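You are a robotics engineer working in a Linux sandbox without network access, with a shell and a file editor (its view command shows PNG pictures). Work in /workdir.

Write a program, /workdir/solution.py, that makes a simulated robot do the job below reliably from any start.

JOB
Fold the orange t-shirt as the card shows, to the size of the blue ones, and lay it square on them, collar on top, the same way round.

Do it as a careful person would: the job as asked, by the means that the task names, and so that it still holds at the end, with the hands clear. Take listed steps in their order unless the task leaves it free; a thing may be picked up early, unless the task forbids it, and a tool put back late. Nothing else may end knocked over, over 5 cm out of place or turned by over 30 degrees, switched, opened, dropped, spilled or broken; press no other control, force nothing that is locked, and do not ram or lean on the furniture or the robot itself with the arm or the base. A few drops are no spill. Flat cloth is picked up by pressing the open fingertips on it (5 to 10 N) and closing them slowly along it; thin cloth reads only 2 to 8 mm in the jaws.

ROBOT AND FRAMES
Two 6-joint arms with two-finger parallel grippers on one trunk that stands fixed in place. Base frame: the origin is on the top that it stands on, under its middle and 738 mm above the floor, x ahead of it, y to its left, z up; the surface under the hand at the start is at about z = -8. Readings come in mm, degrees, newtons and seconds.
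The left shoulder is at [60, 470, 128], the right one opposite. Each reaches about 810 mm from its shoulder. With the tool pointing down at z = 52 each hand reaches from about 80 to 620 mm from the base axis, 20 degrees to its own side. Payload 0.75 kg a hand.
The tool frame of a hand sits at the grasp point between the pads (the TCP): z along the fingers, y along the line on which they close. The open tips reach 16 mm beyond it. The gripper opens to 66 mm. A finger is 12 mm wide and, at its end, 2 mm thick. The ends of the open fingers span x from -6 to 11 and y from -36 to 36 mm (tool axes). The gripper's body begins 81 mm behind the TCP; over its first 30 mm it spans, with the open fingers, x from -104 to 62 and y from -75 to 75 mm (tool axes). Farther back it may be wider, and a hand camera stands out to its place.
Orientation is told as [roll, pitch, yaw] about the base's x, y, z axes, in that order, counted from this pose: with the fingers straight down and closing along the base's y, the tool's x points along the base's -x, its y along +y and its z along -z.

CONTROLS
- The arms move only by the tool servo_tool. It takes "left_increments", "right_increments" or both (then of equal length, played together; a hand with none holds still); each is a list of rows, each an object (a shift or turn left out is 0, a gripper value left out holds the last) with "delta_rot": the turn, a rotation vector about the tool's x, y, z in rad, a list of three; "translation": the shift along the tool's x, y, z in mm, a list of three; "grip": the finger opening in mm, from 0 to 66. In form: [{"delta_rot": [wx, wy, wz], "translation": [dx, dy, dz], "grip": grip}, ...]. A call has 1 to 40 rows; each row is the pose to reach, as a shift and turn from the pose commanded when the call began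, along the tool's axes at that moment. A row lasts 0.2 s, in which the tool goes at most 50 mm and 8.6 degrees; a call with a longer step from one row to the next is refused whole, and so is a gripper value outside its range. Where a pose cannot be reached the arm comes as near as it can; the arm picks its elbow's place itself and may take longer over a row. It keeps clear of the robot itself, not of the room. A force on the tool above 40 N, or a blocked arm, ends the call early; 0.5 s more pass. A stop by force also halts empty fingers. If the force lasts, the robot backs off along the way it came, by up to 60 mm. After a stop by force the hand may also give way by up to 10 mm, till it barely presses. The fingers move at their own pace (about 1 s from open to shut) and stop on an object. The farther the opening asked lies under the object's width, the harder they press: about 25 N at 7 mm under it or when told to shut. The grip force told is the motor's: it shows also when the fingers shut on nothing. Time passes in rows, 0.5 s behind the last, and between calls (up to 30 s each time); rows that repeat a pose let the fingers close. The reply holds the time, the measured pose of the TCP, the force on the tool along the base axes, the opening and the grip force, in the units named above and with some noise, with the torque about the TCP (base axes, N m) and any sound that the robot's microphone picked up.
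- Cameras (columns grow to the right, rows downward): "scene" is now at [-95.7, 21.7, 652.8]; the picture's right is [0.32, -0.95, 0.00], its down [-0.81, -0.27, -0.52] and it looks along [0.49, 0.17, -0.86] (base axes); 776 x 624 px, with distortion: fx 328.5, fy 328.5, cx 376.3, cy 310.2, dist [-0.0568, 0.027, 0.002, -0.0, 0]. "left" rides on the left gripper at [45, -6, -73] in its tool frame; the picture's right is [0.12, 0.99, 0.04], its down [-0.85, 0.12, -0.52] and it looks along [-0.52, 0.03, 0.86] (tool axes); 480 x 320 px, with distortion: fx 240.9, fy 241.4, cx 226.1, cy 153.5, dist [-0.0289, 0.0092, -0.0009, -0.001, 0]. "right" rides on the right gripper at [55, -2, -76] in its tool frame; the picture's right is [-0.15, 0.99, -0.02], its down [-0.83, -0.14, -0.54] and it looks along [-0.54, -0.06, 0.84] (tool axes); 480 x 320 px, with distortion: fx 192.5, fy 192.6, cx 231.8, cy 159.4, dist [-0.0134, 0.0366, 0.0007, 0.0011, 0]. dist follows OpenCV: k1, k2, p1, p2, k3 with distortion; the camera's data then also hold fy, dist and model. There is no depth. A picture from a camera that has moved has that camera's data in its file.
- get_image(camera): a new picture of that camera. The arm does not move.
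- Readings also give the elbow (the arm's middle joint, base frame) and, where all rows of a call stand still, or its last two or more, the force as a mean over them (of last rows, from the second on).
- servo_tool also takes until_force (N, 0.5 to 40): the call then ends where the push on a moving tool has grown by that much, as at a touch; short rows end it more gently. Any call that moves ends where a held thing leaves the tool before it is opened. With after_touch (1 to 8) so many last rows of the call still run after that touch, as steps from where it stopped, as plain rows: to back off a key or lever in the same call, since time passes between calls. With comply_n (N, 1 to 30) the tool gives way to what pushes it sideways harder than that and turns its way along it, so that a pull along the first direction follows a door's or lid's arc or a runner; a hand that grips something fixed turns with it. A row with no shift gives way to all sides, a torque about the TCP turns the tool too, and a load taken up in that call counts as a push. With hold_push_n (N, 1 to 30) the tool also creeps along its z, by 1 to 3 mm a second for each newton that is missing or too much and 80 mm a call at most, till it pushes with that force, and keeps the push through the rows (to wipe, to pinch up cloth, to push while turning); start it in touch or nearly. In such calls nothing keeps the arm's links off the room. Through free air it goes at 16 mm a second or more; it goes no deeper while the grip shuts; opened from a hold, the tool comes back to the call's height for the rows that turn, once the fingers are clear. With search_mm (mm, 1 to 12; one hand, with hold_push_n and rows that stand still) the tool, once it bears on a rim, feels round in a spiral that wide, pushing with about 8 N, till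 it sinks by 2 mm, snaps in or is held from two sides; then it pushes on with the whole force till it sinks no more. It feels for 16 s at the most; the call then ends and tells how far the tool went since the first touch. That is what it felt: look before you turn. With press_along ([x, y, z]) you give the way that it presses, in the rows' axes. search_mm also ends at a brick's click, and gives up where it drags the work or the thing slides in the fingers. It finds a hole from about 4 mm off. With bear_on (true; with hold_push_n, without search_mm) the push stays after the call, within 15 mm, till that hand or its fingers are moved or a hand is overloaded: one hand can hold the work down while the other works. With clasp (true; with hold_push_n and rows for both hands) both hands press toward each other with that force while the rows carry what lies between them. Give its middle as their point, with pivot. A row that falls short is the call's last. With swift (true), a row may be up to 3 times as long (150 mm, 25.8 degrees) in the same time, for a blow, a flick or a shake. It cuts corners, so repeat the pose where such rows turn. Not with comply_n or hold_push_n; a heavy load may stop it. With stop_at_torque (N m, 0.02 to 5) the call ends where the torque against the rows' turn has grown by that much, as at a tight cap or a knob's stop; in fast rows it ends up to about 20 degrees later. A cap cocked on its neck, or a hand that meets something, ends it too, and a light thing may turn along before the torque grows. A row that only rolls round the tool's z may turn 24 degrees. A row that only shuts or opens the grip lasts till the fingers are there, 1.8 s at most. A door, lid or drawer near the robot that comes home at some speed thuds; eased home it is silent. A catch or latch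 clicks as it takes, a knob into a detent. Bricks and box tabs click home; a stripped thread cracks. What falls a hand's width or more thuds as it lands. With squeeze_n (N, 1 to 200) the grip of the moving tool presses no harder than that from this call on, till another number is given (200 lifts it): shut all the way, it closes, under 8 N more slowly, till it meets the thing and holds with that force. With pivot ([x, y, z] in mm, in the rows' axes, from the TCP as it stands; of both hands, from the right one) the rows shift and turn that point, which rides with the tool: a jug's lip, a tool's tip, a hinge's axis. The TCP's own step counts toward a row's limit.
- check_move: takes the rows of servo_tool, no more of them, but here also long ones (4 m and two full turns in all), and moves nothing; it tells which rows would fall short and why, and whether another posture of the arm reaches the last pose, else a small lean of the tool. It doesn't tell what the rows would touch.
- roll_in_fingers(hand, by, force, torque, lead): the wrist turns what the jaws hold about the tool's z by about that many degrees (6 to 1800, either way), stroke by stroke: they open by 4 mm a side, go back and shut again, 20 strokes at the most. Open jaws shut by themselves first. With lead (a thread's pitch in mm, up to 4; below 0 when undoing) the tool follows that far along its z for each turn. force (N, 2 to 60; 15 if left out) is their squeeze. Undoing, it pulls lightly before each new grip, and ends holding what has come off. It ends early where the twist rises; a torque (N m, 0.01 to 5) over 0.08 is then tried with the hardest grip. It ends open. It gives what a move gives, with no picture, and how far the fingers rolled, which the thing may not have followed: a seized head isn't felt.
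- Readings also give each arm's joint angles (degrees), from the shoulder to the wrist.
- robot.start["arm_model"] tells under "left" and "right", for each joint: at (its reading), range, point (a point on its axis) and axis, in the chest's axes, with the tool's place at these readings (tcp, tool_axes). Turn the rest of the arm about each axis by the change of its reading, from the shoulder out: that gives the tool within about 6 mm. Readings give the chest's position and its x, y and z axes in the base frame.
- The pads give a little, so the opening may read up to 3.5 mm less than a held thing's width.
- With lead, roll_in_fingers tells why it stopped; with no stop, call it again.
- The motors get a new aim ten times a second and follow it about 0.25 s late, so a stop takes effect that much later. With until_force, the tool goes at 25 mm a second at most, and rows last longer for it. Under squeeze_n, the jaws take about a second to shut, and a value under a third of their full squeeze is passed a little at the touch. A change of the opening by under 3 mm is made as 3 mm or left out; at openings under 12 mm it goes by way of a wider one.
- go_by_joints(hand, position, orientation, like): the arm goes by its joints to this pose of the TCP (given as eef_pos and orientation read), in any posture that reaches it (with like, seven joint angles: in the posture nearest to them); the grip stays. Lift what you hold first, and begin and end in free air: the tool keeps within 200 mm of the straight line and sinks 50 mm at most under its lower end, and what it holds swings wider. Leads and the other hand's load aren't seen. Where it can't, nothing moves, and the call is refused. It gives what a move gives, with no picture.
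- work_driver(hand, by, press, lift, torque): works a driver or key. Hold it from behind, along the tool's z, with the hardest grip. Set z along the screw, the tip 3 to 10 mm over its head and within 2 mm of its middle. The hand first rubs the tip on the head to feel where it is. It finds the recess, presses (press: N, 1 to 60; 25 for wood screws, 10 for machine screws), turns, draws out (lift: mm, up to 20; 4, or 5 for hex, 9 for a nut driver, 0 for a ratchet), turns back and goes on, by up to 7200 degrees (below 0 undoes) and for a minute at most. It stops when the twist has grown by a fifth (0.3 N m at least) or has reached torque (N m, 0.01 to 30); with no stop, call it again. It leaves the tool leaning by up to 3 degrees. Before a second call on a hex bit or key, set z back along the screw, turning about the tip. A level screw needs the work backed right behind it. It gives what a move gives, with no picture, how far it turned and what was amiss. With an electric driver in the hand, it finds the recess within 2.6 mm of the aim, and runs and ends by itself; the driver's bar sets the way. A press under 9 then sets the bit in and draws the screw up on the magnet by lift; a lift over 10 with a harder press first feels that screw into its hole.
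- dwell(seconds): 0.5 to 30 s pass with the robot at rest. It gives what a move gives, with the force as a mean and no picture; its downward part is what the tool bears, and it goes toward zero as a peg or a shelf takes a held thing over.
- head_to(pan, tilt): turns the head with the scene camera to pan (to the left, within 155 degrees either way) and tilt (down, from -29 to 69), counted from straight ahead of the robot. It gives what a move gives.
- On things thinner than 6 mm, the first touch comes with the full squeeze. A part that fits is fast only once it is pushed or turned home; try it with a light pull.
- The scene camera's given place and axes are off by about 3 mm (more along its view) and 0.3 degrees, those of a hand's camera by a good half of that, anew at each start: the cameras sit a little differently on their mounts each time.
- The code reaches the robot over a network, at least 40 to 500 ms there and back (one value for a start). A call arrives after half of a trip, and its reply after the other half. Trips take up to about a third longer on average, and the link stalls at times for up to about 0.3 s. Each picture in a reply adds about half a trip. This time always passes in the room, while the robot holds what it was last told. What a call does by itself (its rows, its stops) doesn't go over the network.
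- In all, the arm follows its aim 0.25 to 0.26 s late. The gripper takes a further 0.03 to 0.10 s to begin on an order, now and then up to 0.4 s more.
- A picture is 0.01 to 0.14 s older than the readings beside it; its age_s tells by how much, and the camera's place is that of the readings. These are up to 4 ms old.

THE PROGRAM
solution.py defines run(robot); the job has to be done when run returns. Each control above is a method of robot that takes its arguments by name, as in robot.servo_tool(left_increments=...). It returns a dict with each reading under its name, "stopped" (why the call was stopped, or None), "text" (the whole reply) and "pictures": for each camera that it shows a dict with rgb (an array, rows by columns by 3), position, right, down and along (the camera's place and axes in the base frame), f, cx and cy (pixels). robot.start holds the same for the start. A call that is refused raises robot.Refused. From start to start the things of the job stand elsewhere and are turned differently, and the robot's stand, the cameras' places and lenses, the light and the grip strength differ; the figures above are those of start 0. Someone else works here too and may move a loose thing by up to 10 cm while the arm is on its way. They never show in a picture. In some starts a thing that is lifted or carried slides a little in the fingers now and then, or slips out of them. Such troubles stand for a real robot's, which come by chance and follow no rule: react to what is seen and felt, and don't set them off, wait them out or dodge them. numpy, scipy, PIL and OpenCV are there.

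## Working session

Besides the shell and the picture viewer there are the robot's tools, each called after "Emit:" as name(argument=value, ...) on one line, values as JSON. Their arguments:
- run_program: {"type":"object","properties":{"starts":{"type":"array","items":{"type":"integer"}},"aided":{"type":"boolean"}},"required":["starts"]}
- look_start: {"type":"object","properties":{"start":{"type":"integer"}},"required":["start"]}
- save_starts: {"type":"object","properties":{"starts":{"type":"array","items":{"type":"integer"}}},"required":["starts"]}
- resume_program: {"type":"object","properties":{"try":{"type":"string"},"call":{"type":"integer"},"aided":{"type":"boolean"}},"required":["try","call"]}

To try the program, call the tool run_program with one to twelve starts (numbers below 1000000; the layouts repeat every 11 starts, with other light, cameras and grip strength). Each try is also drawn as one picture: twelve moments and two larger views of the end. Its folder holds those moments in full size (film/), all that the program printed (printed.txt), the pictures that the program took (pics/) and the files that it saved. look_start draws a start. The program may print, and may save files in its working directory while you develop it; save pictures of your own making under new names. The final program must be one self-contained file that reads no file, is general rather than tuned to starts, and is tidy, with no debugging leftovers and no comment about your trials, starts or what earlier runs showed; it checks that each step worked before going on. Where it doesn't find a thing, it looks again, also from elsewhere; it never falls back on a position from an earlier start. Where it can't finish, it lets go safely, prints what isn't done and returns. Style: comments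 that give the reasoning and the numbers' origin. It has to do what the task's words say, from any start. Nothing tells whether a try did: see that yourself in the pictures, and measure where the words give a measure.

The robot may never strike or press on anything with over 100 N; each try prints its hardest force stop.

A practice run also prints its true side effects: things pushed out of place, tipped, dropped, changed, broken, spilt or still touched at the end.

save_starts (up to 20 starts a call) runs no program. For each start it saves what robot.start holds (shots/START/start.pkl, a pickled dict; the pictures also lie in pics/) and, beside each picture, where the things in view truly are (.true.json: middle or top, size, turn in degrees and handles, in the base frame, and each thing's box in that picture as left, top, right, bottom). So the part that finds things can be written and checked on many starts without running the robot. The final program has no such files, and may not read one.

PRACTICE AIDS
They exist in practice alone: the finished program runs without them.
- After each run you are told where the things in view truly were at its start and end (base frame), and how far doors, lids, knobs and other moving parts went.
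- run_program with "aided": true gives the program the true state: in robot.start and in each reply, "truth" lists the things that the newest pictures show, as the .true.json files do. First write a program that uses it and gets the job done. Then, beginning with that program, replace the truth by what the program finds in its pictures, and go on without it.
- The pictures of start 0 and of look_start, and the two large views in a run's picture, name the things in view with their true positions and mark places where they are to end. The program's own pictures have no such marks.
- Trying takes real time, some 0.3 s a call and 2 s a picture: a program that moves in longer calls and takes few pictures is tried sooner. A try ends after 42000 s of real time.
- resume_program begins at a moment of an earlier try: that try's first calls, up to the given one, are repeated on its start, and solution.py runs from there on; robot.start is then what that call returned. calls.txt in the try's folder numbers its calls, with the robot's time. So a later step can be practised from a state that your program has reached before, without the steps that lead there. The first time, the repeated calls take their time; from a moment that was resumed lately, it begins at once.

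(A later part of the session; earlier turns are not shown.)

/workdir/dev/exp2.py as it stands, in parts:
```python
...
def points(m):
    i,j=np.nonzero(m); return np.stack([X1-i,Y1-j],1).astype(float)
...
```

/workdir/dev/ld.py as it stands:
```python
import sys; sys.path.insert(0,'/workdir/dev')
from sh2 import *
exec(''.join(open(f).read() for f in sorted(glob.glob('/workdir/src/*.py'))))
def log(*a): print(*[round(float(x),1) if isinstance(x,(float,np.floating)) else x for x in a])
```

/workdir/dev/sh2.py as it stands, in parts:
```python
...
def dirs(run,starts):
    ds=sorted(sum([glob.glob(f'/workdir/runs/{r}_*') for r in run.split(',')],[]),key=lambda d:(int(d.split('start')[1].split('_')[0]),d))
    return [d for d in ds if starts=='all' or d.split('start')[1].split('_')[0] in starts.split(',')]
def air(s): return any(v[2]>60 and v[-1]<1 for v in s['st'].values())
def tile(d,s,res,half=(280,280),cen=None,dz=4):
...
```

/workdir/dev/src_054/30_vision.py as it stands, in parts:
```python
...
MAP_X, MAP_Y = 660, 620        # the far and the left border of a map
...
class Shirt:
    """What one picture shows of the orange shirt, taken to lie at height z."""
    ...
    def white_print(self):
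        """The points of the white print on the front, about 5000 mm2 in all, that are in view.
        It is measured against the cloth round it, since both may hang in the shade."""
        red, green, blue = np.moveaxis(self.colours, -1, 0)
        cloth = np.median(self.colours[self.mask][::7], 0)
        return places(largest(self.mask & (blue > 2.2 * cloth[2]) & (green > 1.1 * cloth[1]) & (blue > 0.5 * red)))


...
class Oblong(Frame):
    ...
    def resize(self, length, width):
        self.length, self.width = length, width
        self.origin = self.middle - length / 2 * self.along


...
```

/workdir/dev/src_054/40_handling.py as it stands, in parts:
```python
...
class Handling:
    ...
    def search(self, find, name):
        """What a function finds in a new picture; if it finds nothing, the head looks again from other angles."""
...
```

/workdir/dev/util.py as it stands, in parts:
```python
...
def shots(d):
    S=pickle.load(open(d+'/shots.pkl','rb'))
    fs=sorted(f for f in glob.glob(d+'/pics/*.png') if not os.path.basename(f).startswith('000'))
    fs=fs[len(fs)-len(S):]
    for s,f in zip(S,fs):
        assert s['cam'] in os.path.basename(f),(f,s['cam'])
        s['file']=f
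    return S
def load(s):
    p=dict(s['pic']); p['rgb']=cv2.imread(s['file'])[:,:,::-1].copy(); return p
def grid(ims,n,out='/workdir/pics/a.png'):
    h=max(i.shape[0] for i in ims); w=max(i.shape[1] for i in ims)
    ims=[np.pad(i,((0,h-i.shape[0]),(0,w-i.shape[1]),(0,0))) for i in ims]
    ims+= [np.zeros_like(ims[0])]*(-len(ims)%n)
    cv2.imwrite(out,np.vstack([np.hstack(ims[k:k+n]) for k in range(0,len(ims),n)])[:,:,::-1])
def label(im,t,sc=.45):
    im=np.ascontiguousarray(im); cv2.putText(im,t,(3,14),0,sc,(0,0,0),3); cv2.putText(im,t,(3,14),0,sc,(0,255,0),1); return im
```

View /workdir/pics/a.png

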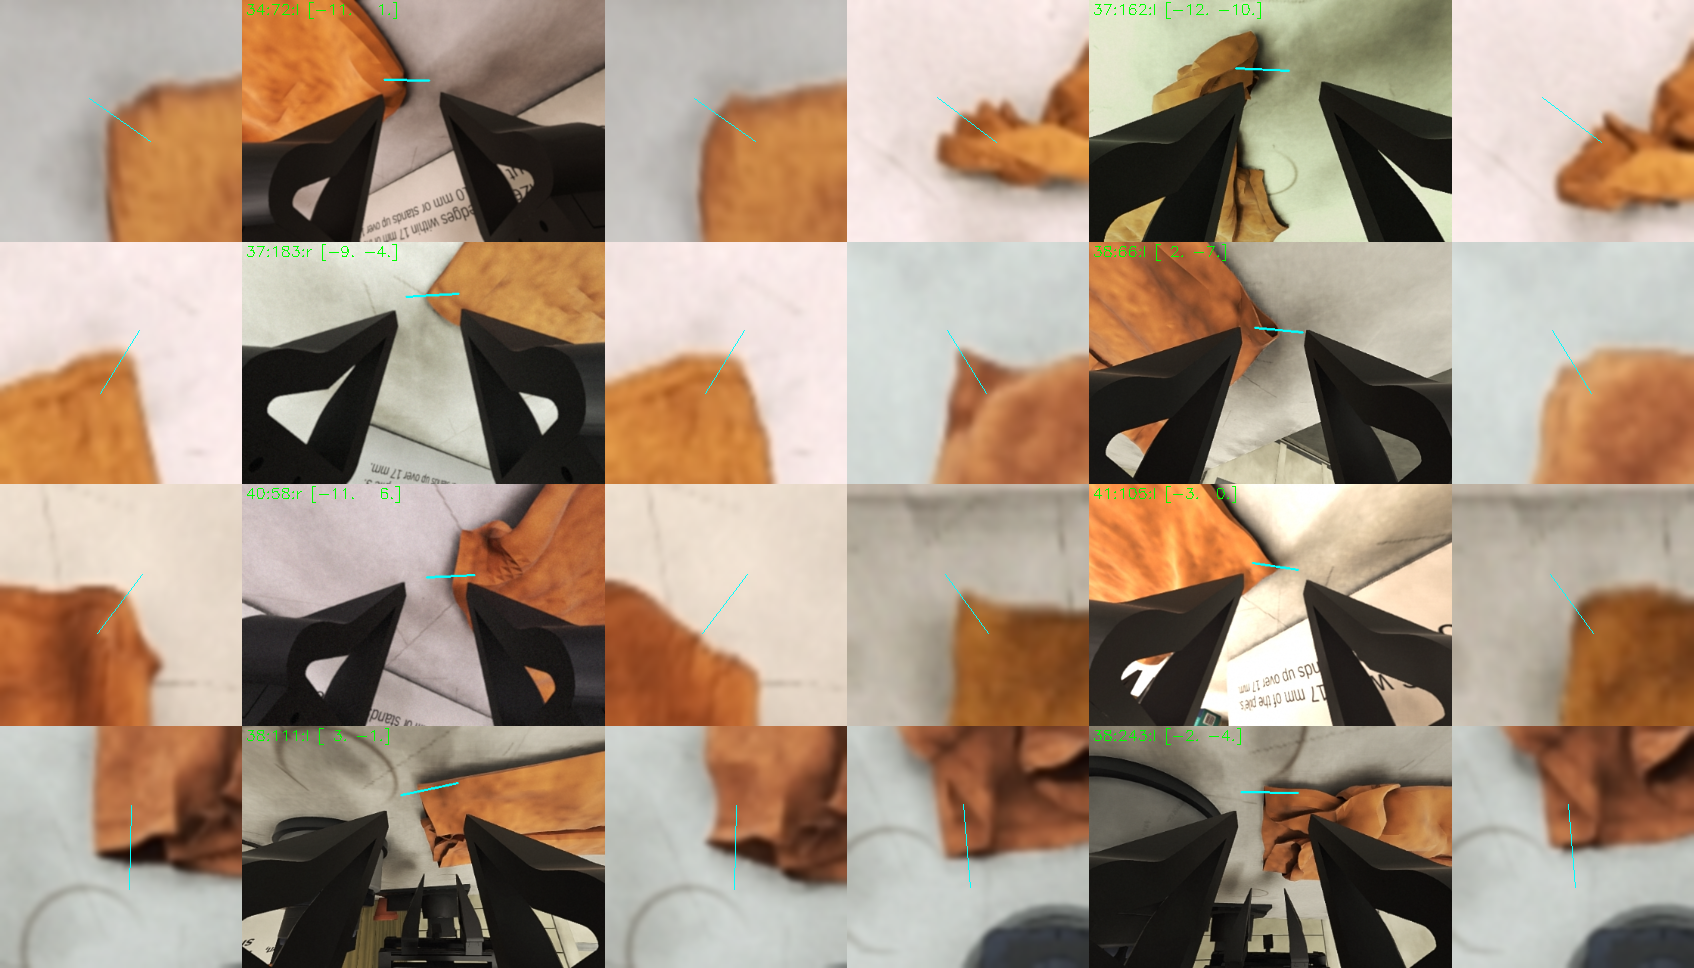

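```bash
cd /workdir && for r in 041 050 054; do python3 dev/pin.py $r > /tmp/p$r.txt; python3 - $r <<'E'
import sys,re,collections
import numpy as np
C=collections.defaultdict(list)
for l in open(f'/tmp/p{sys.argv[1]}.txt'):
    t=l.split(); a=np.array(re.search(r'\[([^\]]*)\]',l)[1].split(),float); op=float(l.split(' op ')[1].split()[0])
    k=t[2]
    if k in('hang','fold_side'):
        sh=np.array([60,470 if t[3]=='l' else -470]); d=np.linalg.norm(a[:2]-sh); arm=np.degrees(np.arctan2(*(a[:2]-sh)[::-1]))
        tang=abs((a[2]-arm+90)%180-90)<40
        k+=(' far' if d>480 else ' near')+(' tang' if tang else ' radial')
    C[k].append(op)
print(sys.argv[1],{k:f"{sum(o<1 for o in v)}/{len(v)}" for k,v in sorted(C.items())})
E
done; grep " hang " /tmp/p050.txt | grep "op 0" | cut -c1-120;  grep " hang " /tmp/p041.txt | grep "op 0" | cut -c1-120; grep -A8 "^105 " runs/054_start41/log.txt | cut -c1-220; grep -A8 "^183 " runs/054_start37/log.txt | cut -c1-220
```

```text
041 {}
050 {'fold_hem_': '5/28', 'fold_side far radial': '0/3', 'fold_side far tang': '1/26', 'fold_side near radial': '0/3', 'fold_side near tang': '0/10', 'hang far radial': '0/10', 'hang far tang': '4/37', 'hang near radial': '1/12', 'hang near tang': '1/13', 'lay_diago': '0/16', 'pass_on': '0/32', 'turn_over': '2/20'}
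054 {'fold_hem_': '6/34', 'fold_side far tang': '0/36', 'fold_side near radial': '0/2', 'fold_side near tang': '0/14', 'hang far radial': '0/14', 'hang far tang': '6/53', 'hang near radial': '0/9', 'hang near tang': '1/18', 'lay_diago': '0/33', 'pass_on': '1/59', 'take_pack': '0/18'}
22 95 hang r [424 -76  41  -4   3] Fh 4 Fp [15] z 1.7 pr [ 0.8  3.4 -0.1 -3.3] op 0.0
26 69 hang l [497  97 -67  -2  -9] Fh 1 Fp [9] z 3.4 pr [ 0.9  0.7 -0.6 -0.2] op 0.0
29 57 hang l [500 135 -65  -1  -9] Fh 4 Fp [15] z 2.6 pr [ 0.9  4.2  0.2 -4.4] op 0.0
29 66 hang l [505  96 -70  -1 -10] Fh 1 Fp [13] z 2.1 pr [ 1.   0.7  0.8 -1.4] op 0.0
105 t=243.0 r=2818 servo hang.pinch.hover | l [524.9 144.7 30.4 -53.8 -1.5 -10.3 38.6] g0 F[ 1 -1 4] | r [ 513. -163.4 28.3 43.5 -5.7 4.7 38.2] g0 F[-5 -2 2]
106 t=None r=2819 get_i hang.pinch.correction
   note [-3.  0.] [524.5 144.4]
107 t=None r=2820 get_i hang.pinch.correction
   note [-1.  7.] [ 514.7 -161.3]
108 t=245.6 r=2831 servo hang.pinch.press | l [523.3 146.2 2.1 -53.3 -0.8 -10.4 37.7] g0 F[ 4 -1 18] | r [ 515.4 -155.7 1.7 43.3 -5.3 4.9 37.5] g0 F[ 9 4 14]
press [ 0.7 -2.6 -3.4] [ 0.6  0.6 -2.5]
109 t=248.8 r=2883 servo lay_by_hem.hang.pinch | l [498.4 136.2 3.3 -54. -3.3 -8.9 0. ] g15 F[ 1 -2 -1] | r [ 498.5 -143.3 9.2 43.6 -6.5 3.8 2.1] g20 F[-6 -5 -5]
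TROUBLE lay_anew the left hand holds nothing
183 t=372.1 r=5613 servo hang.pinch.hover | l [341.7 169.1 31. -36.9 -4.3 -5.1 38.1] g0 F[1 0 4] | r [ 453.1 -103.4 28.8 58.2 -6.3 3.3 36.9] g0 F[2 1 5]
184 t=None r=5613 get_i hang.pinch.correction
   note [-6. -8.] [343.6 166.3]
185 t=None r=5614 get_i hang.pinch.correction
   note [-9. -4.] [ 454.5 -102.3]
186 t=373.7 r=5631 servo hang.pinch.press | l [338.5 159. 0.8 -36.7 -4.5 -5.2 38.2] g0 F[-1 2 13] | r [ 447.1 -108.1 0.1 57.8 -6.3 3.4 36.4] g0 F[ 3 2 17]
press [ 0.4  1.7 -3.4] [ 0.6 -1.7 -2.6]
187 t=376.6 r=5694 servo lay_by_hem.hang.pinch | l [323.6 147.7 11.5 -36.6 -5.8 -4.1 2. ] g19 F[ 1 -2 -7] | r [ 426. -102.6 4.3 58.3 -8.1 1.8 0. ] g6 F[ 0 -1 -6]
TROUBLE lay_anew the right hand holds nothing
```

```bash
cd /workdir && cat > dev/pk.py <<'E'
# pk.py RUN starts res ncol : strip and packet after hem-up
exec(open('/workdir/dev/ld.py').read())
ims=[]; res=float(sys.argv[3])
for d in dirs(sys.argv[1],sys.argv[2]):
    S=[s for s in shots(d) if s['cam']=='scene']
    for k,s in enumerate(S[:-1]):
        if 'fold_hem_up' in s['tag'] and not air(s):
            nxt=[x for x in S[k+1:] if not air(x)][0]
            if 'fold_hem_up' in nxt['tag'] or 'fold.' not in nxt['tag']: continue
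            c=Shirt(load(s),s['z']+8).points.mean(0); c2=Shirt(load(nxt),s['z']+8).points.mean(0)
            ims.append(np.vstack([tile(d,{**nxt,'tag':''},res,(135,125),c2,14),tile(d,{**s,'tag':''},res,(240,125),c,8)]))
grid(ims,int(sys.argv[4]))
E
python3 dev/pk.py 054 all 1.35 11
```

```text
(no output)
```

View /workdir/pics/a.png

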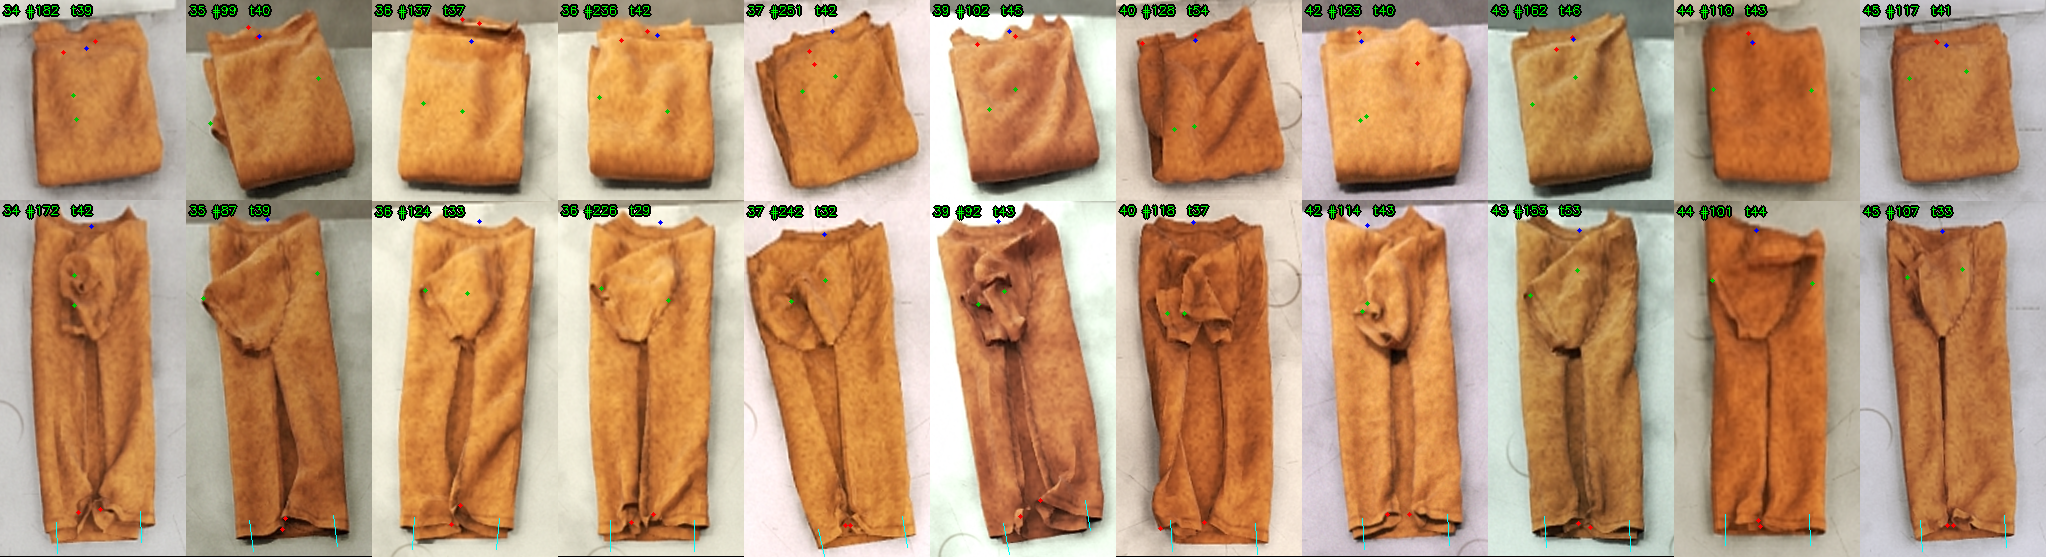

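```bash
cd /workdir && cat > dev/pk2.py <<'E'
# pk2.py RUN starts res ncol : packet before slide, after slide, first lay, judged
exec(open('/workdir/dev/ld.py').read())
ims=[]; res=float(sys.argv[3])
for d in dirs(sys.argv[1],sys.argv[2]):
    S=[s for s in shots(d) if s['cam']=='scene']
    for k,s in enumerate(S):
        if 'slide_packet' in s['tag'] and 'unmoved' not in s['tag']:
            col=[s]
            for key in ('take_packet','lay_on_pile','judge'):
                c=[x for x in itertools.takewhile(lambda x:'spread_out' not in x['tag'],S[k:]) if key in x['tag']]
                col.append(c[0] if c else col[-1])
            T=[]
            for x,dz in zip(col,(20,20,56,56)):
                c=Shirt(load(x),x['z']+dz).points.mean(0)
                T.append(tile(d,{**x,'tag':'','snap':False},res,(135,120),c,dz))
            ims.append(np.vstack(T))
grid(ims,int(sys.argv[4]))
E
python3 dev/pk2.py 054 all 1.15 8
```

```text
(no output)
```

View /workdir/pics/a.png

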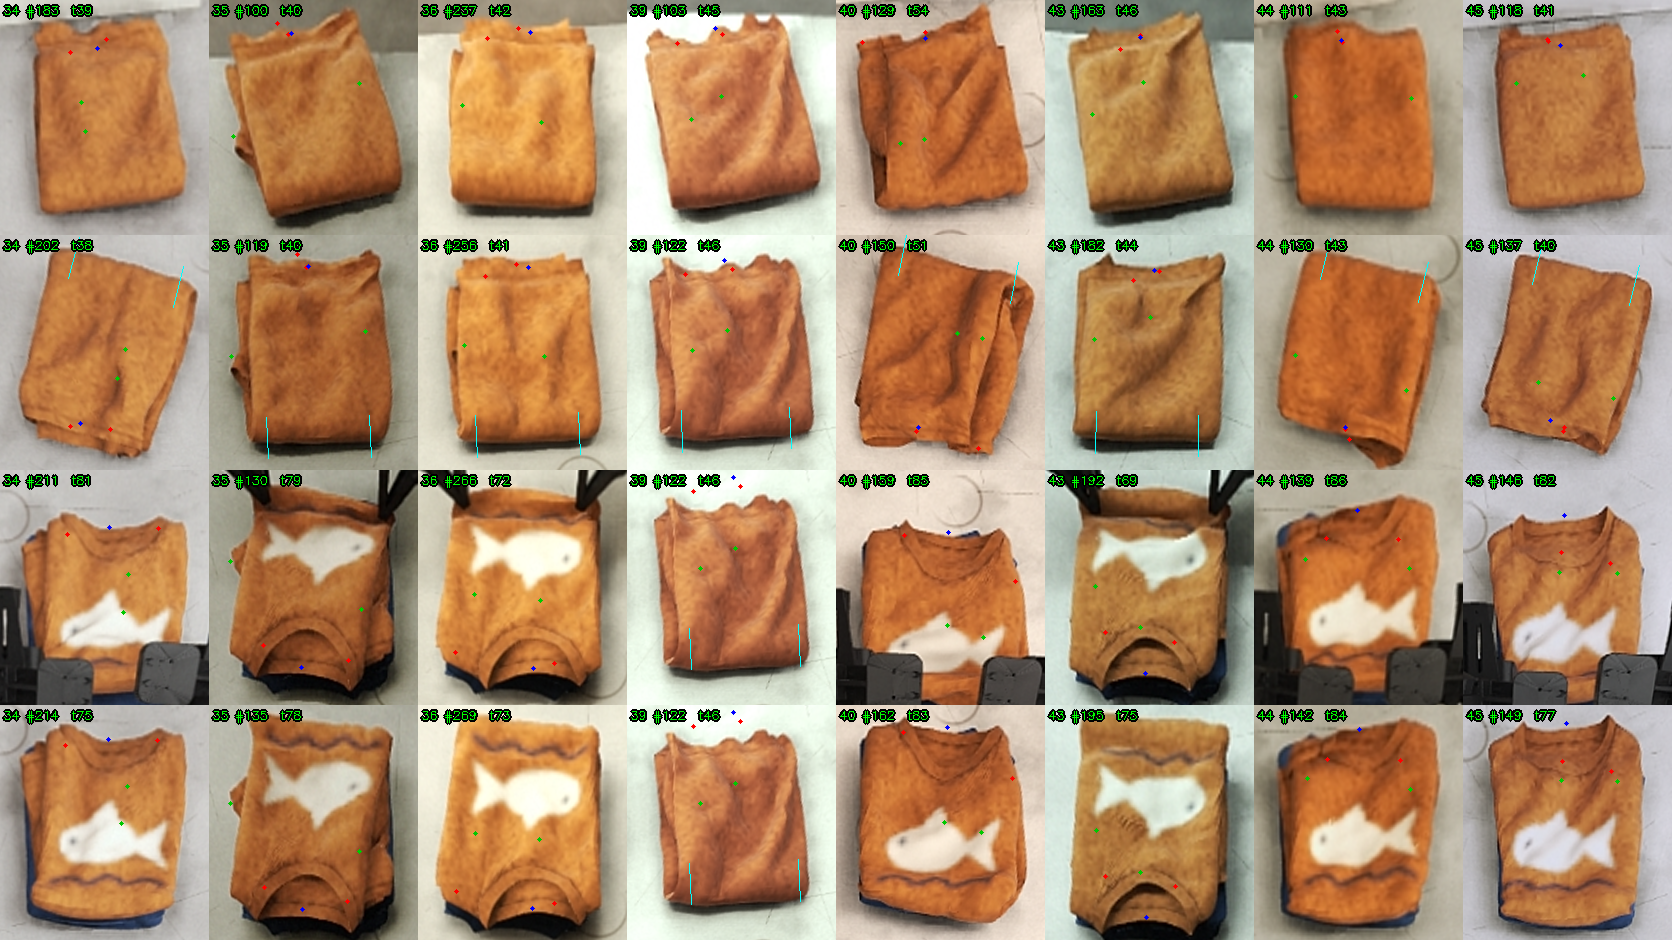

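```bash
cd /workdir && grep "take_pack\|fold_hem" /tmp/p054.txt | cut -c1-120; grep "put_aside.grab\|uncover\|put_aside the" runs/054_start{34,36,40,44}/log.txt | cut -c15-210 | grep -v "recover\|travel\|let_go"
```

```text
34 173 fold_hem_ l [113  63 -88   8 -24] Fh 4 Fp [16, 16] z 5.3 pr [ 0.4 -0.7 -3. ] op 3.5
34 173 fold_hem_ r [128 -60 108  -3  31] Fh 4 Fp [6, 19] z 5.1 pr [ 0.4 -3.7 -4.4] op 2.6
34 203 take_pack l [ 406  216 -104  -13  -23] Fh 4 Fp [7, 12] z 9.7 pr [ 0.9 -2.7 -9.8] op 6.5
34 203 take_pack r [372  97  75   0  27] Fh 5 Fp [7, 18] z 6.5 pr [ 0.4  2.9 -6.5] op 5.6
35 88 fold_hem_ l [119  45 -84  10 -23] Fh 4 Fp [22] z 7.2 pr [ 0.4 -7.2 -2.8] op 3.7
35 88 fold_hem_ r [130 -74 112  -6  33] Fh 4 Fp [19] z 9.6 pr [ 0.3 -4.1 -0.7] op 2.4 row5:41
35 120 take_pack l [ 187 -142  -88    8  -26] Fh 5 Fp [8, 13, 12] z 7.6 pr [  0.8   2.5 -16.1] op 7.5
35 120 take_pack r [ 189 -256   92    6   27] Fh 6 Fp [6, 8, 22] z 10.4 pr [ 0.1 -6.6 -4.8] op 5.3 row5:52
36 125 fold_hem_ l [ 126   65 -108   -4  -31] Fh 4 Fp [9, 12] z 5.3 pr [ 0.4  2.6 -9. ] op 2.4 row4:49
36 125 fold_hem_ r [128 -54  86   9  23] Fh 4 Fp [14, 13] z 3.5 pr [ 0.4  2.1 -6.2] op 3.4
36 227 fold_hem_ l [124  58 -90   7 -24] Fh 6 Fp [14, 11] z 4.4 pr [ 0.4  3.9 -5.2] op 2.9
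36 227 fold_hem_ r [126 -64 105  -2  28] Fh 5 Fp [5, 19] z 3.8 pr [ 0.4 -3.6 -4.9] op 1.9
36 257 take_pack l [ 181 -135  -88    8  -26] Fh 4 Fp [8, 11, 13] z 5.6 pr [  0.8   1.7 -16.5] op 4.3
36 257 take_pack r [ 184 -249   93    6   26] Fh 5 Fp [5, 6, 13] z 7.2 pr [ 0.1  1.6 -8. ] op 6.2
37 243 fold_hem_ l [102  65 -81  11 -22] Fh 5 Fp [19] z 6.7 pr [ 0.3 -3.8 -1.5] op 1.8
37 243 fold_hem_ r [119 -52 114  -7  32] Fh 5 Fp [14] z 7.7 pr [ 0.4  0.7 -4.2] op 2.9
38 111 fold_hem_ l [ 116   75 -107   -3  -28] Fh 5 Fp [19] z 6.8 pr [ 0.3 -3.7 -1. ] op 0.3 row9:slip
38 111 fold_hem_ r [101 -48  89   8  23] Fh 5 Fp [14] z 6.4 pr [ 0.4  1.5 -3.6] op 2.4
38 123 fold_hem_ l [ 118   72 -108   -4  -30] Fh 4 Fp [18] z 7.4 pr [ 0.3 -3.3 -0.5] op 0.5
38 123 fold_hem_ r [109 -51  88   8  24] Fh 4 Fp [17] z 6.4 pr [ 0.4 -1.6 -2.4] op 2.7
38 132 fold_hem_ l [ 115   70 -107   -4  -28] Fh 5 Fp [17] z 6.6 pr [ 0.3 -1.9 -2.4] op 0.0 row9:slip
38 132 fold_hem_ r [113 -54  88   8  24] Fh 5 Fp [16] z 6.5 pr [ 0.4 -1.  -2.5] op 2.7
38 243 fold_hem_ l [ 84  50 -85   6 -25] Fh 4 Fp [21, 15] z 7.1 pr [ 0.4 -0.4 -1.3] op 0.0
38 243 fold_hem_ r [104 -67 111  -5  29] Fh 4 Fp [6, 13] z 5.9 pr [ 0.3  1.8 -8.3] op 1.9
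38 253 fold_hem_ l [ 88  52 -85   8 -24] Fh 4 Fp [18, 15] z 7.5 pr [ 0.4  0.3 -1.5] op 0.0
38 253 fold_hem_ r [115 -64 110  -5  31] Fh 4 Fp [9, 11] z 5.8 pr [ 0.3  3.6 -9.1] op 1.9
38 263 fold_hem_ l [ 88  53 -85   8 -24] Fh 4 Fp [17, 18] z 7.7 pr [ 0.4 -2.9 -0.5] op 0.0
38 263 fold_hem_ r [125 -61 111  -4  33] Fh 4 Fp [7, 10] z 6.0 pr [ 0.4  4.9 -9.4] op 1.4
39 93 fold_hem_ l [106  46 -80  11 -22] Fh 4 Fp [6, 16] z 3.4 pr [ 0.4 -1.4 -6.1] op 1.9
39 93 fold_hem_ r [136 -69 115  -8  32] Fh 4 Fp [11, 19] z 7.1 pr [ 0.3 -3.9 -3.1] op 2.9
39 123 take_pack l [ 187 -123  -88    8  -26] Fh 4 Fp [4, 13, 16, 16, 15] z 2.0 pr [  0.8   0.4 -14.6] op 2.4
39 123 take_pack r [ 194 -244   93    6   27] Fh 5 Fp [6, 6, 10, 9, 20] z 7.3 pr [ 0.1 -4.8 -9.1] op 6.0
39 135 take_pack l [ 185 -126  -84   10  -25] Fh 5 Fp [5, 16, 15] z 2.3 pr [  0.8  -0.2 -12.7] op 2.2
39 135 take_pack r [ 194 -244   96    4   27] Fh 5 Fp [5, 6, 11] z 8.0 pr [ 0.1  4.1 -8.2] op 6.2
40 119 fold_hem_ l [107  50 -86   9 -23] Fh 4 Fp [6, 17] z 1.1 pr [ 0.4 -2.1 -7.9] op 2.9
40 119 fold_hem_ r [103 -71 109  -4  29] Fh 4 Fp [8, 10] z 5.3 pr [ 0.3  4.8 -7.6] op 2.4
40 151 take_pack l [ 394  225 -100  -12  -24] Fh 4 Fp [9, 12] z 9.3 pr [  0.9  -0.7 -11.8] op 5.8
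40 151 take_pack r [362  98  79  -2  26] Fh 4 Fp [7, 16] z 4.4 pr [ 0.4  2.5 -7.7] op 5.5
42 115 fold_hem_ l [122  38 -86   9 -23] Fh 5 Fp [12] z 3.1 pr [ 0.4  2.5 -6.3] op 4.8
42 115 fold_hem_ r [121 -79 110  -4  33] Fh 4 Fp [10] z 8.4 pr [ 0.3  4.6 -1.6] op 1.4
43 154 fold_hem_ l [117  58 -87   8 -23] Fh 4 Fp [19] z 6.7 pr [ 0.4 -4.  -2. ] op 2.7
43 154 fold_hem_ r [110 -63 108  -3  31] Fh 4 Fp [11] z 7.7 pr [ 0.4  4.2 -5. ] op 2.0
43 183 take_pack l [ 194 -122  -91    6  -26] Fh 5 Fp [12, 13, 14] z 8.8 pr [ 0.8  1.  -8.2] op 8.2
43 183 take_pack r [ 192 -234   89    8   26] Fh 5 Fp [8, 9, 12] z 9.4 pr [ 0.1  3.  -7.6] op 7.0
44 102 fold_hem_ l [122  67 -90   7 -23] Fh 4 Fp [13] z 6.7 pr [ 0.3  1.9 -1.4] op 2.6
44 102 fold_hem_ r [119 -58 106  -3  28] Fh 3 Fp [17] z 5.6 pr [ 0.4 -1.6 -2.9] op 1.7
44 131 take_pack l [ 398  218 -103  -13  -24] Fh 4 Fp [12, 13] z 12.0 pr [  0.9   0.  -12.1] op 7.0
44 131 take_pack r [371 109  76  -1  28] Fh 3 Fp [6, 15] z 6.4 pr [ 0.4  1.9 -5.3] op 4.9
45 108 fold_hem_ l [123  71 -86   9 -23] Fh 4 Fp [15, 15] z 4.8 pr [ 0.3 -0.3 -3.8] op 1.9
45 108 fold_hem_ r [128 -47 109  -4  33] Fh 4 Fp [5, 18] z 5.0 pr [ 0.4 -2.8 -5.4] op 2.6
45 138 take_pack l [ 386  228 -103  -13  -24] Fh 4 Fp [7, 11] z 9.7 pr [  0.9   3.1 -15. ] op 6.3
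45 138 take_pack r [364 120  76  -1  27] Fh 2 Fp [7, 12] z 6.3 pr [ 0.3  3.6 -6.8] op 7.0
34/log.txt:216 t=None r=5755 get_i fold_and_stack.uncover_pile.search [[371, -20, 43], [377, -125, 44], [324, -91, 46], [281, -84, 40], [378, -69, 42]] open 0.25 top 72.0 B [[287, -55, 24], [292, 
34/log.txt:uncover 3467 0 57.00
34/log.txt:217 t=479.7 r=5822 servo uncover_pile.put_aside.grab | l [290.2 -59.1 174.2 -66.5 6. -14.1 2.9] g20 F[ 7 -12 0]
34/log.txt:218 t=484.5 r=5912 servo fold_and_stack.uncover_pile.put_aside | l [308.6 328.6 46.4 -66.7 -0.2 -0.2 2.9] g20 F[0 0 5]
34/log.txt:221 t=None r=5967 get_i fold_and_stack.uncover_pile.search [[216, 189, 2], [261, 127, 8], [352, 163, 7], [334, 219, 1], [336, 290, 21]] open 0.21 top 73.0 B [[287, -55, 24], [292, -60, 
36/log.txt:139 t=None r=2831 get_i fold_and_stack.uncover_pile.search [[566, -39, -5], [571, -16, -4], [447, -15, 9], [458, 37, 1], [541, -28, -5]] open 0.25 top 29.0 B [[314, 375, 21], [308, 378,
36/log.txt:271 t=None r=5856 get_i fold_and_stack.uncover_pile.search [[220, 26, 45], [234, 139, 43], [293, 43, 40], [300, 117, 42], [214, 51, 42]] open 0.26 top 65.0 B [[322, 64, 19], [316, 70, 2
36/log.txt:uncover 3623 0 57.00
36/log.txt:272 t=485.6 r=5904 servo uncover_pile.put_aside.grab | r [322.8 64.2 172.3 63.9 8.4 17.2 0. ] g17 F[ 2 6 -4]
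36/log.txt:TROUBLE put_aside the right hand holds nothing
36/log.txt:276 t=None r=5910 get_i fold_and_stack.uncover_pile.search [[220, 26, 45], [233, 140, 43], [293, 43, 40], [299, 117, 43], [214, 50, 42]] open 0.26 top 66.0 B [[322, 64, 19], [316, 70, 2
36/log.txt:uncover 3610 0 55.00
36/log.txt:277 t=497.1 r=5952 servo uncover_pile.put_aside.grab | r [321.9 61.1 173. 63.9 8.5 17.3 0. ] g10 F[ 1 2 -6]
36/log.txt:TROUBLE put_aside the right hand holds nothing
36/log.txt:281 t=None r=5958 get_i fold_and_stack.uncover_pile.search [[220, 26, 45], [233, 140, 43], [293, 42, 40], [299, 117, 42], [214, 50, 42]] open 0.26 top 66.0 B [[322, 64, 19], [316, 70, 2
36/log.txt:uncover 3613 0 53.00
36/log.txt:282 t=508.1 r=6007 servo uncover_pile.put_aside.grab | r [322.3 63.9 172.4 63.8 8.5 17.1 0. ] g13 F[ 1 1 -5]
36/log.txt:TROUBLE put_aside the right hand holds nothing
36/log.txt:286 t=None r=6014 get_i fold_and_stack.uncover_pile.search [[220, 26, 45], [233, 141, 43], [293, 42, 40], [299, 117, 42], [214, 49, 42]] open 0.26 top 67.0 B [[322, 64, 19], [316, 70, 2
36/log.txt:uncover 3606 0 51.00
36/log.txt:287 t=519.2 r=6064 servo uncover_pile.put_aside.grab | r [322.8 63.2 172.6 63.9 8.5 17.1 1.7] g19 F[ 0 2 -6]
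36/log.txt:288 t=523.6 r=6135 servo fold_and_stack.uncover_pile.put_aside | r [ 308.2 -330.7 43.9 63.8 -0.3 0. 1.7] g19 F[2 2 4]
36/log.txt:292 t=None r=6162 get_i fold_and_stack.uncover_pile.search [[249, -238, -5], [350, -238, -5], [293, -195, 21], [312, -211, 16], [242, -254, 3]] open 0.24 top 66.0 B [[322, 64, 20], [316
40/log.txt:164 t=None r=3732 get_i fold_and_stack.uncover_pile.search [[369, -27, 37], [316, -153, 40], [253, -117, 56], [265, -74, 40], [374, -78, 36]] open 0.27 top 76.0 B [[286, -57, 21], [291,
40/log.txt:uncover 3640 0 57.00
40/log.txt:165 t=294.3 r=3818 servo uncover_pile.put_aside.grab | l [281.2 -61.5 174.3 -67.6 5.7 -14.2 3.8] g21 F[-1 0 -6]
40/log.txt:166 t=298.7 r=3931 servo fold_and_stack.uncover_pile.put_aside | l [309.4 328. 47.4 -67.4 -0.4 0.2 3.8] g20 F[ 0 -1 4]
40/log.txt:169 t=None r=3985 get_i fold_and_stack.uncover_pile.search [[216, 237, -2], [253, 167, -2], [300, 272, 50], [350, 244, -5], [343, 292, 13]] open 0.19 top 74.0 B [[286, -57, 22], [291, -
44/log.txt:144 t=None r=3557 get_i fold_and_stack.uncover_pile.search [[355, -37, 35], [354, -120, 38], [333, -14, 54], [321, -132, 42], [389, -73, 48]] open 0.25 top 76.0 B [[291, -63, 18], [296,
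44/log.txt:uncover 3435 0 57.00
44/log.txt:145 t=322.1 r=3648 servo uncover_pile.put_aside.grab | l [287.8 -68.1 174.3 -67. 6.8 -15.8 2. ] g19 F[ 1 -1 -6]
44/log.txt:146 t=326.8 r=3782 servo fold_and_stack.uncover_pile.put_aside | l [309. 330.6 45. -66.8 -0.4 0. 2. ] g19 F[ 1 -1 5]
44/log.txt:149 t=None r=3840 get_i fold_and_stack.uncover_pile.search [[195, 218, 8], [212, 118, -4], [319, 189, -6], [311, 306, -7], [422, 247, -7]] open 0.32 top 93.0 B [[291, -63, 18], [296, -6
```

```bash
cd /workdir && python3 - <<'E'
import re
import numpy as np
R=[]
for r in ('050','054'):
  for l in open(f'/tmp/p{r}.txt'):
    t=l.split(); a=np.array(re.search(r'\[([^\]]*)\]',l)[1].split(),float); op=float(l.split(' op ')[1].split()[0])
    if t[2]!='hang': continue
    s=1 if t[3]=='l' else -1
    sh=np.array([60,470*s]); d=np.linalg.norm(a[:2]-sh); arm=np.degrees(np.arctan2(*(a[:2]-sh)[::-1]))
    y=np.radians(a[2]); lean=a[3:5]@[np.cos(y),np.sin(y)]; tilt=a[3:5]@[-np.sin(y),np.cos(y)]
    if d>500: R.append((r,d,f"{t[0]}{t[3]} d{d:.0f} y{(a[2]-arm)*s:.0f} L{lean:.0f} T{-tilt*s:.0f} z{l.split(' z ')[1].split()[0]} F{re.search(r'(\d+)\] z',l)[1]} op{op}"))
for r in ('050','054'): print(r,' | '.join(x[2] for x in sorted(R) if x[0]==r))
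E
```

```text
050 31l d502 y8 L0 T5 z1.7 F16 op2.8 | 26r d505 y4 L-0 T5 z1.7 F21 op2.1 | 30r d508 y2 L-0 T5 z1.2 F18 op2.3 | 25r d508 y7 L-3 T0 z0.5 F16 op2.3 | 25l d513 y3 L1 T5 z2.7 F16 op2.3 | 29r d513 y-30 L-1 T5 z1.8 F17 op1.6 | 24l d514 y17 L-1 T5 z1.5 F18 op2.4 | 33r d518 y3 L-1 T5 z1.4 F17 op2.4 | 32r d523 y32 L-1 T-6 z1.5 F16 op2.4 | 22r d524 y-20 L-1 T5 z2.4 F17 op2.1 | 22l d527 y31 L-0 T-4 z4.8 F15 op1.9 | 27r d528 y34 L-0 T-6 z0.0 F13 op3.4 | 31r d531 y24 L-1 T-5 z3.7 F21 op2.3 | 27l d536 y7 L-1 T5 z2.0 F16 op2.8 | 22r d536 y6 L-1 T5 z1.7 F15 op0.0 | 22l d538 y26 L-0 T-5 z5.3 F18 op2.5 | 33l d539 y27 L-0 T-5 z5.6 F16 op2.4 | 24r d539 y31 L0 T-5 z0.0 F13 op2.2 | 26l d541 y-0 L0 T5 z1.9 F17 op1.9 | 28r d542 y31 L-2 T-2 z0.3 F12 op1.8 | 22r d546 y7 L-1 T5 z1.8 F16 op1.6 | 32l d548 y3 L1 T5 z2.0 F16 op2.4 | 29r d548 y-34 L2 T4 z1.1 F10 op1.6 | 22l d552 y34 L2 T-4 z5.0 F15 op1.9 | 23l d552 y-11 L8 T5 z2.1 F17 op2.5 | 29l d553 y-28 L8 T5 z2.6 F15 op0.0 | 23r d557 y-16 L7 T5 z3.0 F19 op2.1 | 22r d563 y-3 L8 T5 z2.8 F18 op2.4 | 29r d569 y-27 L8 T5 z1.6 F13 op2.2 | 30l d571 y-21 L8 T5 z3.2 F16 op2.0 | 26l d575 y-27 L8 T5 z3.4 F9 op0.0 | 29l d581 y-30 L9 T4 z2.1 F13 op0.0 | 28l d584 y-57 L12 T0 z0.6 F10 op2.9 | 30r d598 y-52 L18 T3 z4.6 F13 op2.3 | 27l d598 y-52 L13 T-1 z4.0 F12 op3.1 | 23l d601 y-50 L17 T4 z5.4 F13 op2.1 | 32l d603 y-32 L16 T5 z6.1 F15 op2.4 | 22l d606 y-34 L16 T5 z4.9 F13 op1.9 | 31l d615 y-59 L25 T4 z4.9 F9 op2.3 | 25l d617 y-54 L20 T-0 z3.9 F12 op2.9 | 22l d620 y-61 L26 T2 z11.1 F13 op2.2 | 24l d625 y-49 L25 T4 z5.6 F14 op2.2 | 26r d631 y-58 L28 T1 z5.3 F13 op2.3 | 33r d636 y-49 L27 T2 z4.6 F8 op2.2 | 29l d699 y24 L35 T-2 z1.5 F6 op2.1
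054 42l d504 y15 L0 T7 z2.8 F17 op2.8 | 39l d504 y11 L-0 T6 z1.7 F14 op3.8 | 40r d512 y8 L-0 T7 z2.4 F16 op2.9 | 38r d514 y28 L-1 T-8 z0.5 F15 op2.4 | 38l d516 y24 L-1 T6 z2.9 F19 op1.9 | 34l d520 y-9 L-0 T7 z2.6 F14 op4.1 | 34l d522 y0 L0 T7 z2.6 F11 op0.0 | 34r d522 y-5 L-1 T7 z2.4 F16 op2.5 | 34r d524 y-15 L-1 T7 z2.6 F17 op2.2 | 37r d524 y-12 L-0 T7 z3.1 F17 op1.6 | 43l d526 y13 L0 T7 z2.7 F11 op2.3 | 44r d527 y-5 L-1 T7 z3.2 F18 op1.7 | 42r d528 y25 L-2 T-6 z4.0 F13 op2.8 | 37r d530 y-15 L-1 T7 z2.4 F17 op0.0 | 35l d531 y-16 L-1 T7 z2.3 F16 op2.4 | 36l d535 y8 L-1 T7 z2.3 F17 op2.2 | 39r d536 y18 L-6 T-2 z0.1 F15 op2.2 | 45r d537 y-8 L-0 T7 z2.6 F16 op1.9 | 40r d538 y-15 L-1 T7 z1.7 F17 op0.0 | 36l d540 y2 L-0 T7 z2.4 F15 op2.4 | 34l d541 y-5 L-0 T7 z2.4 F16 op1.6 | 36r d545 y34 L-1 T-8 z0.8 F17 op2.9 | 43r d547 y34 L1 T-7 z1.7 F12 op2.3 | 34r d548 y1 L-1 T7 z3.2 F16 op2.4 | 42r d550 y-29 L8 T7 z3.1 F15 op2.5 | 36r d553 y34 L8 T-7 z1.7 F12 op2.2 | 36r d553 y-34 L7 T8 z3.0 F14 op2.4 | 41r d553 y-8 L-0 T7 z2.3 F14 op2.1 | 43r d555 y-20 L8 T6 z4.0 F15 op2.3 | 34l d557 y33 L8 T-7 z3.9 F16 op2.4 | 41r d557 y-5 L1 T7 z3.0 F14 op3.0 | 34r d557 y-15 L7 T7 z3.8 F16 op2.3 | 34l d559 y-27 L8 T7 z3.4 F15 op2.4 | 40l d559 y-15 L7 T7 z3.8 F16 op2.4 | 34r d560 y-20 L7 T7 z3.9 F14 op2.0 | 38l d560 y5 L7 T7 z5.4 F15 op2.2 | 37l d561 y-43 L7 T8 z5.0 F13 op2.5 | 38r d562 y38 L6 T-8 z2.0 F14 op2.2 | 45l d562 y-13 L7 T7 z2.6 F16 op3.2 | 38r d562 y37 L5 T-3 z0.3 F15 op2.4 | 42l d563 y-30 L8 T7 z2.8 F15 op2.5 | 41l d565 y-18 L7 T7 z3.6 F18 op0.0 | 40l d566 y-18 L7 T8 z4.5 F11 op3.8 | 38l d566 y-9 L7 T8 z4.3 F20 op0.0 | 43r d567 y-17 L7 T7 z4.1 F15 op2.3 | 41l d568 y-12 L7 T7 z4.2 F16 op0.0 | 44l d568 y-22 L8 T7 z2.6 F13 op2.6 | 34r d571 y-8 L7 T7 z3.9 F16 op1.9 | 39r d573 y30 L6 T-1 z1.9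 F12 op2.4 | 34l d574 y-28 L8 T7 z3.6 F12 op2.3 | 40r d579 y-29 L9 T7 z2.3 F10 op2.4 | 43l d581 y-30 L9 T6 z4.2 F15 op2.3 | 41r d596 y-49 L17 T6 z5.0 F18 op3.0 | 45r d597 y-52 L18 T4 z4.2 F14 op2.4 | 38l d601 y-49 L18 T5 z5.2 F16 op2.4 | 39l d602 y-53 L18 T5 z0.7 F16 op2.9 | 34l d611 y-57 L25 T5 z8.2 F14 op2.3 | 36r d611 y-60 L27 T4 z3.2 F12 op2.4 | 42r d612 y-49 L20 T3 z5.1 F12 op3.4 | 37r d612 y-55 L25 T6 z6.8 F12 op2.1 | 40r d614 y-52 L25 T6 z1.8 F17 op1.9 | 44r d616 y-52 L25 T6 z5.1 F12 op2.3 | 37r d618 y-53 L25 T6 z7.7 F12 op3.2 | 43l d644 y-41 L28 T5 z10.7 F13 op2.3 | 38l d677 y43 L38 T-2 z10.1 F12 op3.2 | 35r d710 y19 L38 T-1 z1.3 F15 op2.4
```

```bash
cd /workdir && cat > dev/sp.py <<'E'
# sp.py RUN starts res ncol [from call]: spreading looks
exec(open('/workdir/dev/ld.py').read())
ims=[]
for d in dirs(sys.argv[1],sys.argv[2]):
    ims+=[tile(d,{**s,'tag':''},float(sys.argv[3]),(280,300)) for s in shots(d) if s['cam']=='scene' and s['tag'].endswith('spread_out.search') and s['n']>=int((sys.argv+[0])[5])]
grid(ims,int(sys.argv[4]))
E
python3 dev/sp.py 054 34,37,41,42 2.9 9
```

```text
(no output)
```

View /workdir/pics/a.png

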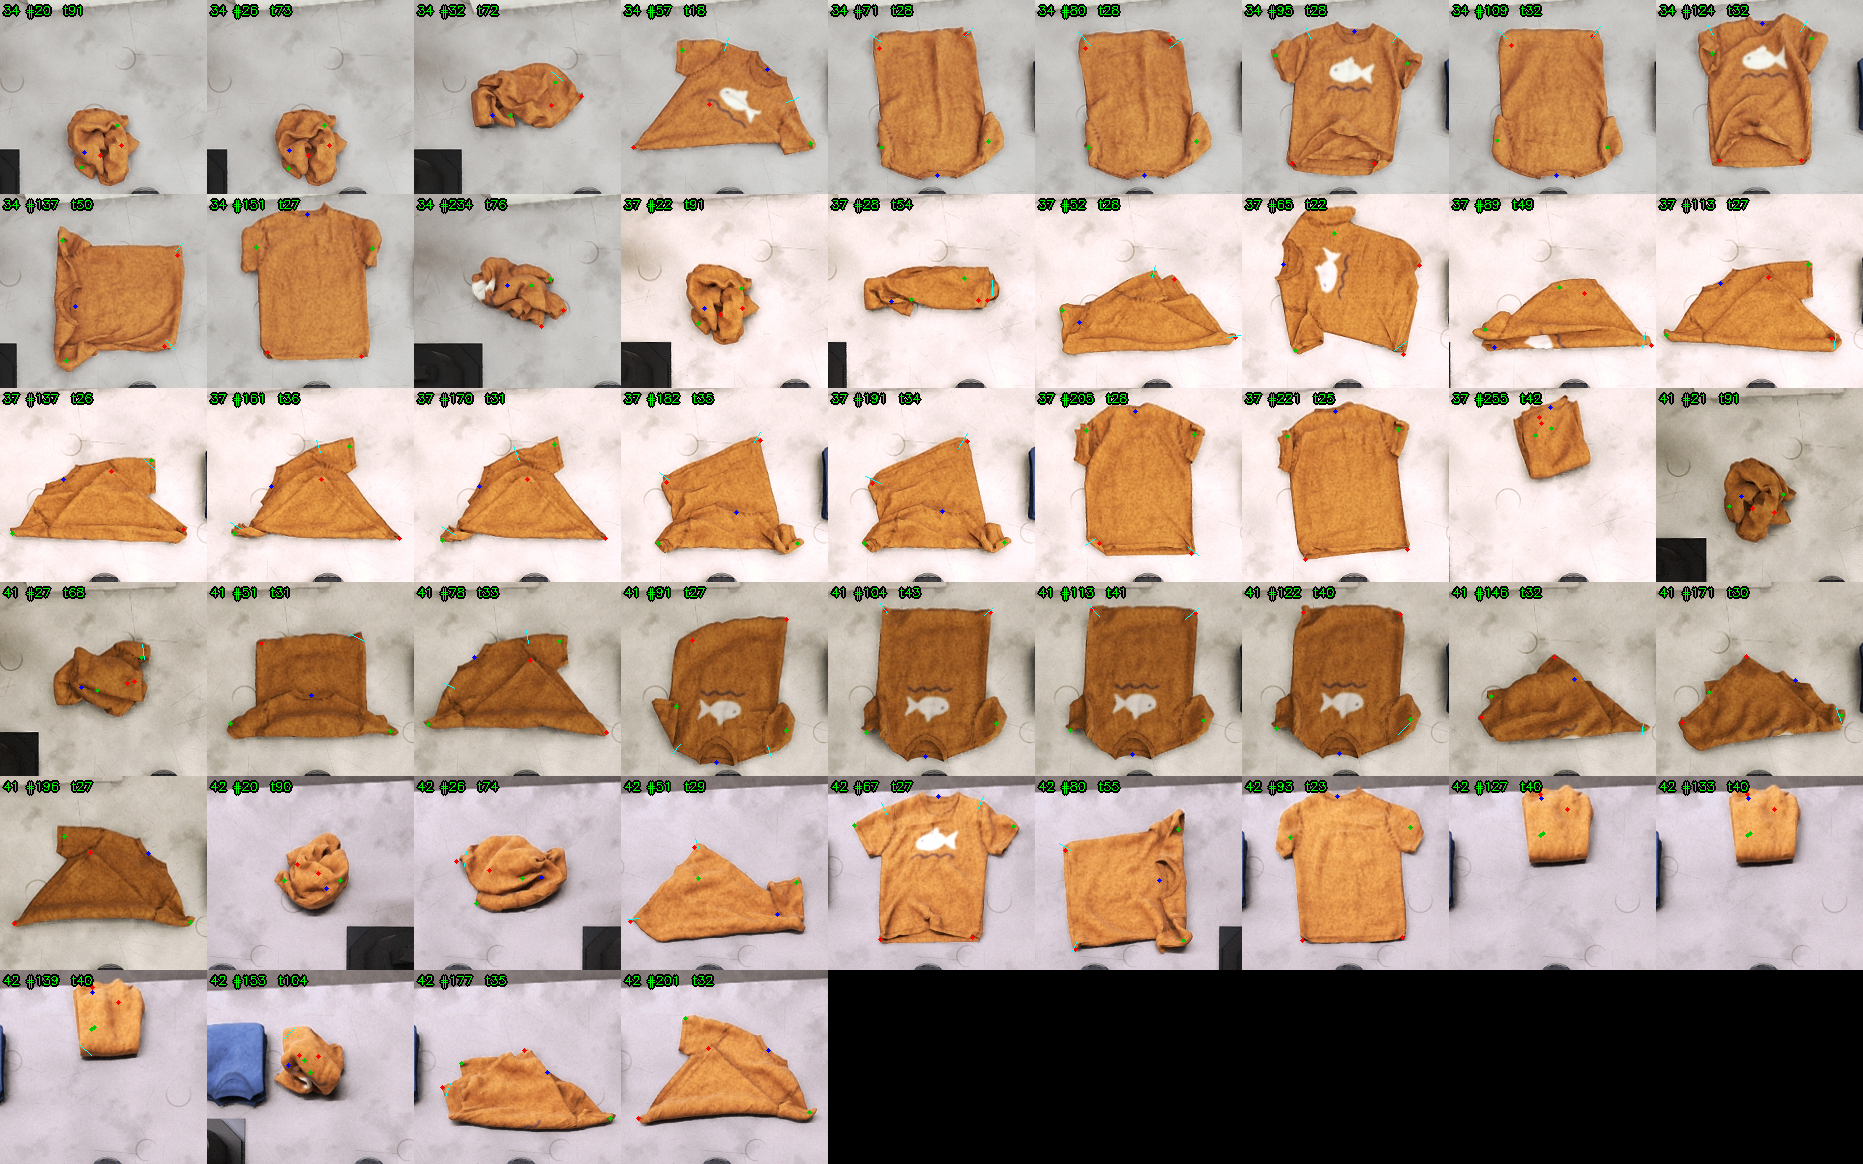

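```bash
cd /workdir && cat > dev/hg.py <<'E'
exec(open('/workdir/dev/ld.py').read())
ims=[]
for d in dirs(sys.argv[1],sys.argv[2]):
    for s in shots(d):
        if s['cam']=='scene' and s['tag'].endswith('lay_by_shoulders.search'):
            sh=Shirt(load(s),s['z']+200); w=sh.white_print(); c=sh.points.mean(0).astype(int)
            im=np.clip(sh.colours*230,0,255).astype(np.uint8).copy()
            cv2.drawContours(im,cv2.findContours(sh.mask.astype(np.uint8),0,1)[0],-1,(255,0,0),2)
            im=cv2.resize(im[0:520,MAP_Y-330:MAP_Y+330],None,fx=.3,fy=.3,interpolation=cv2.INTER_AREA)
            ims.append(label(im,f"{d[-2:]} #{s['n']} {len(w)}",.45))
grid(ims,9)
E
python3 dev/hg.py 054 all
```

```text
(no output)
```

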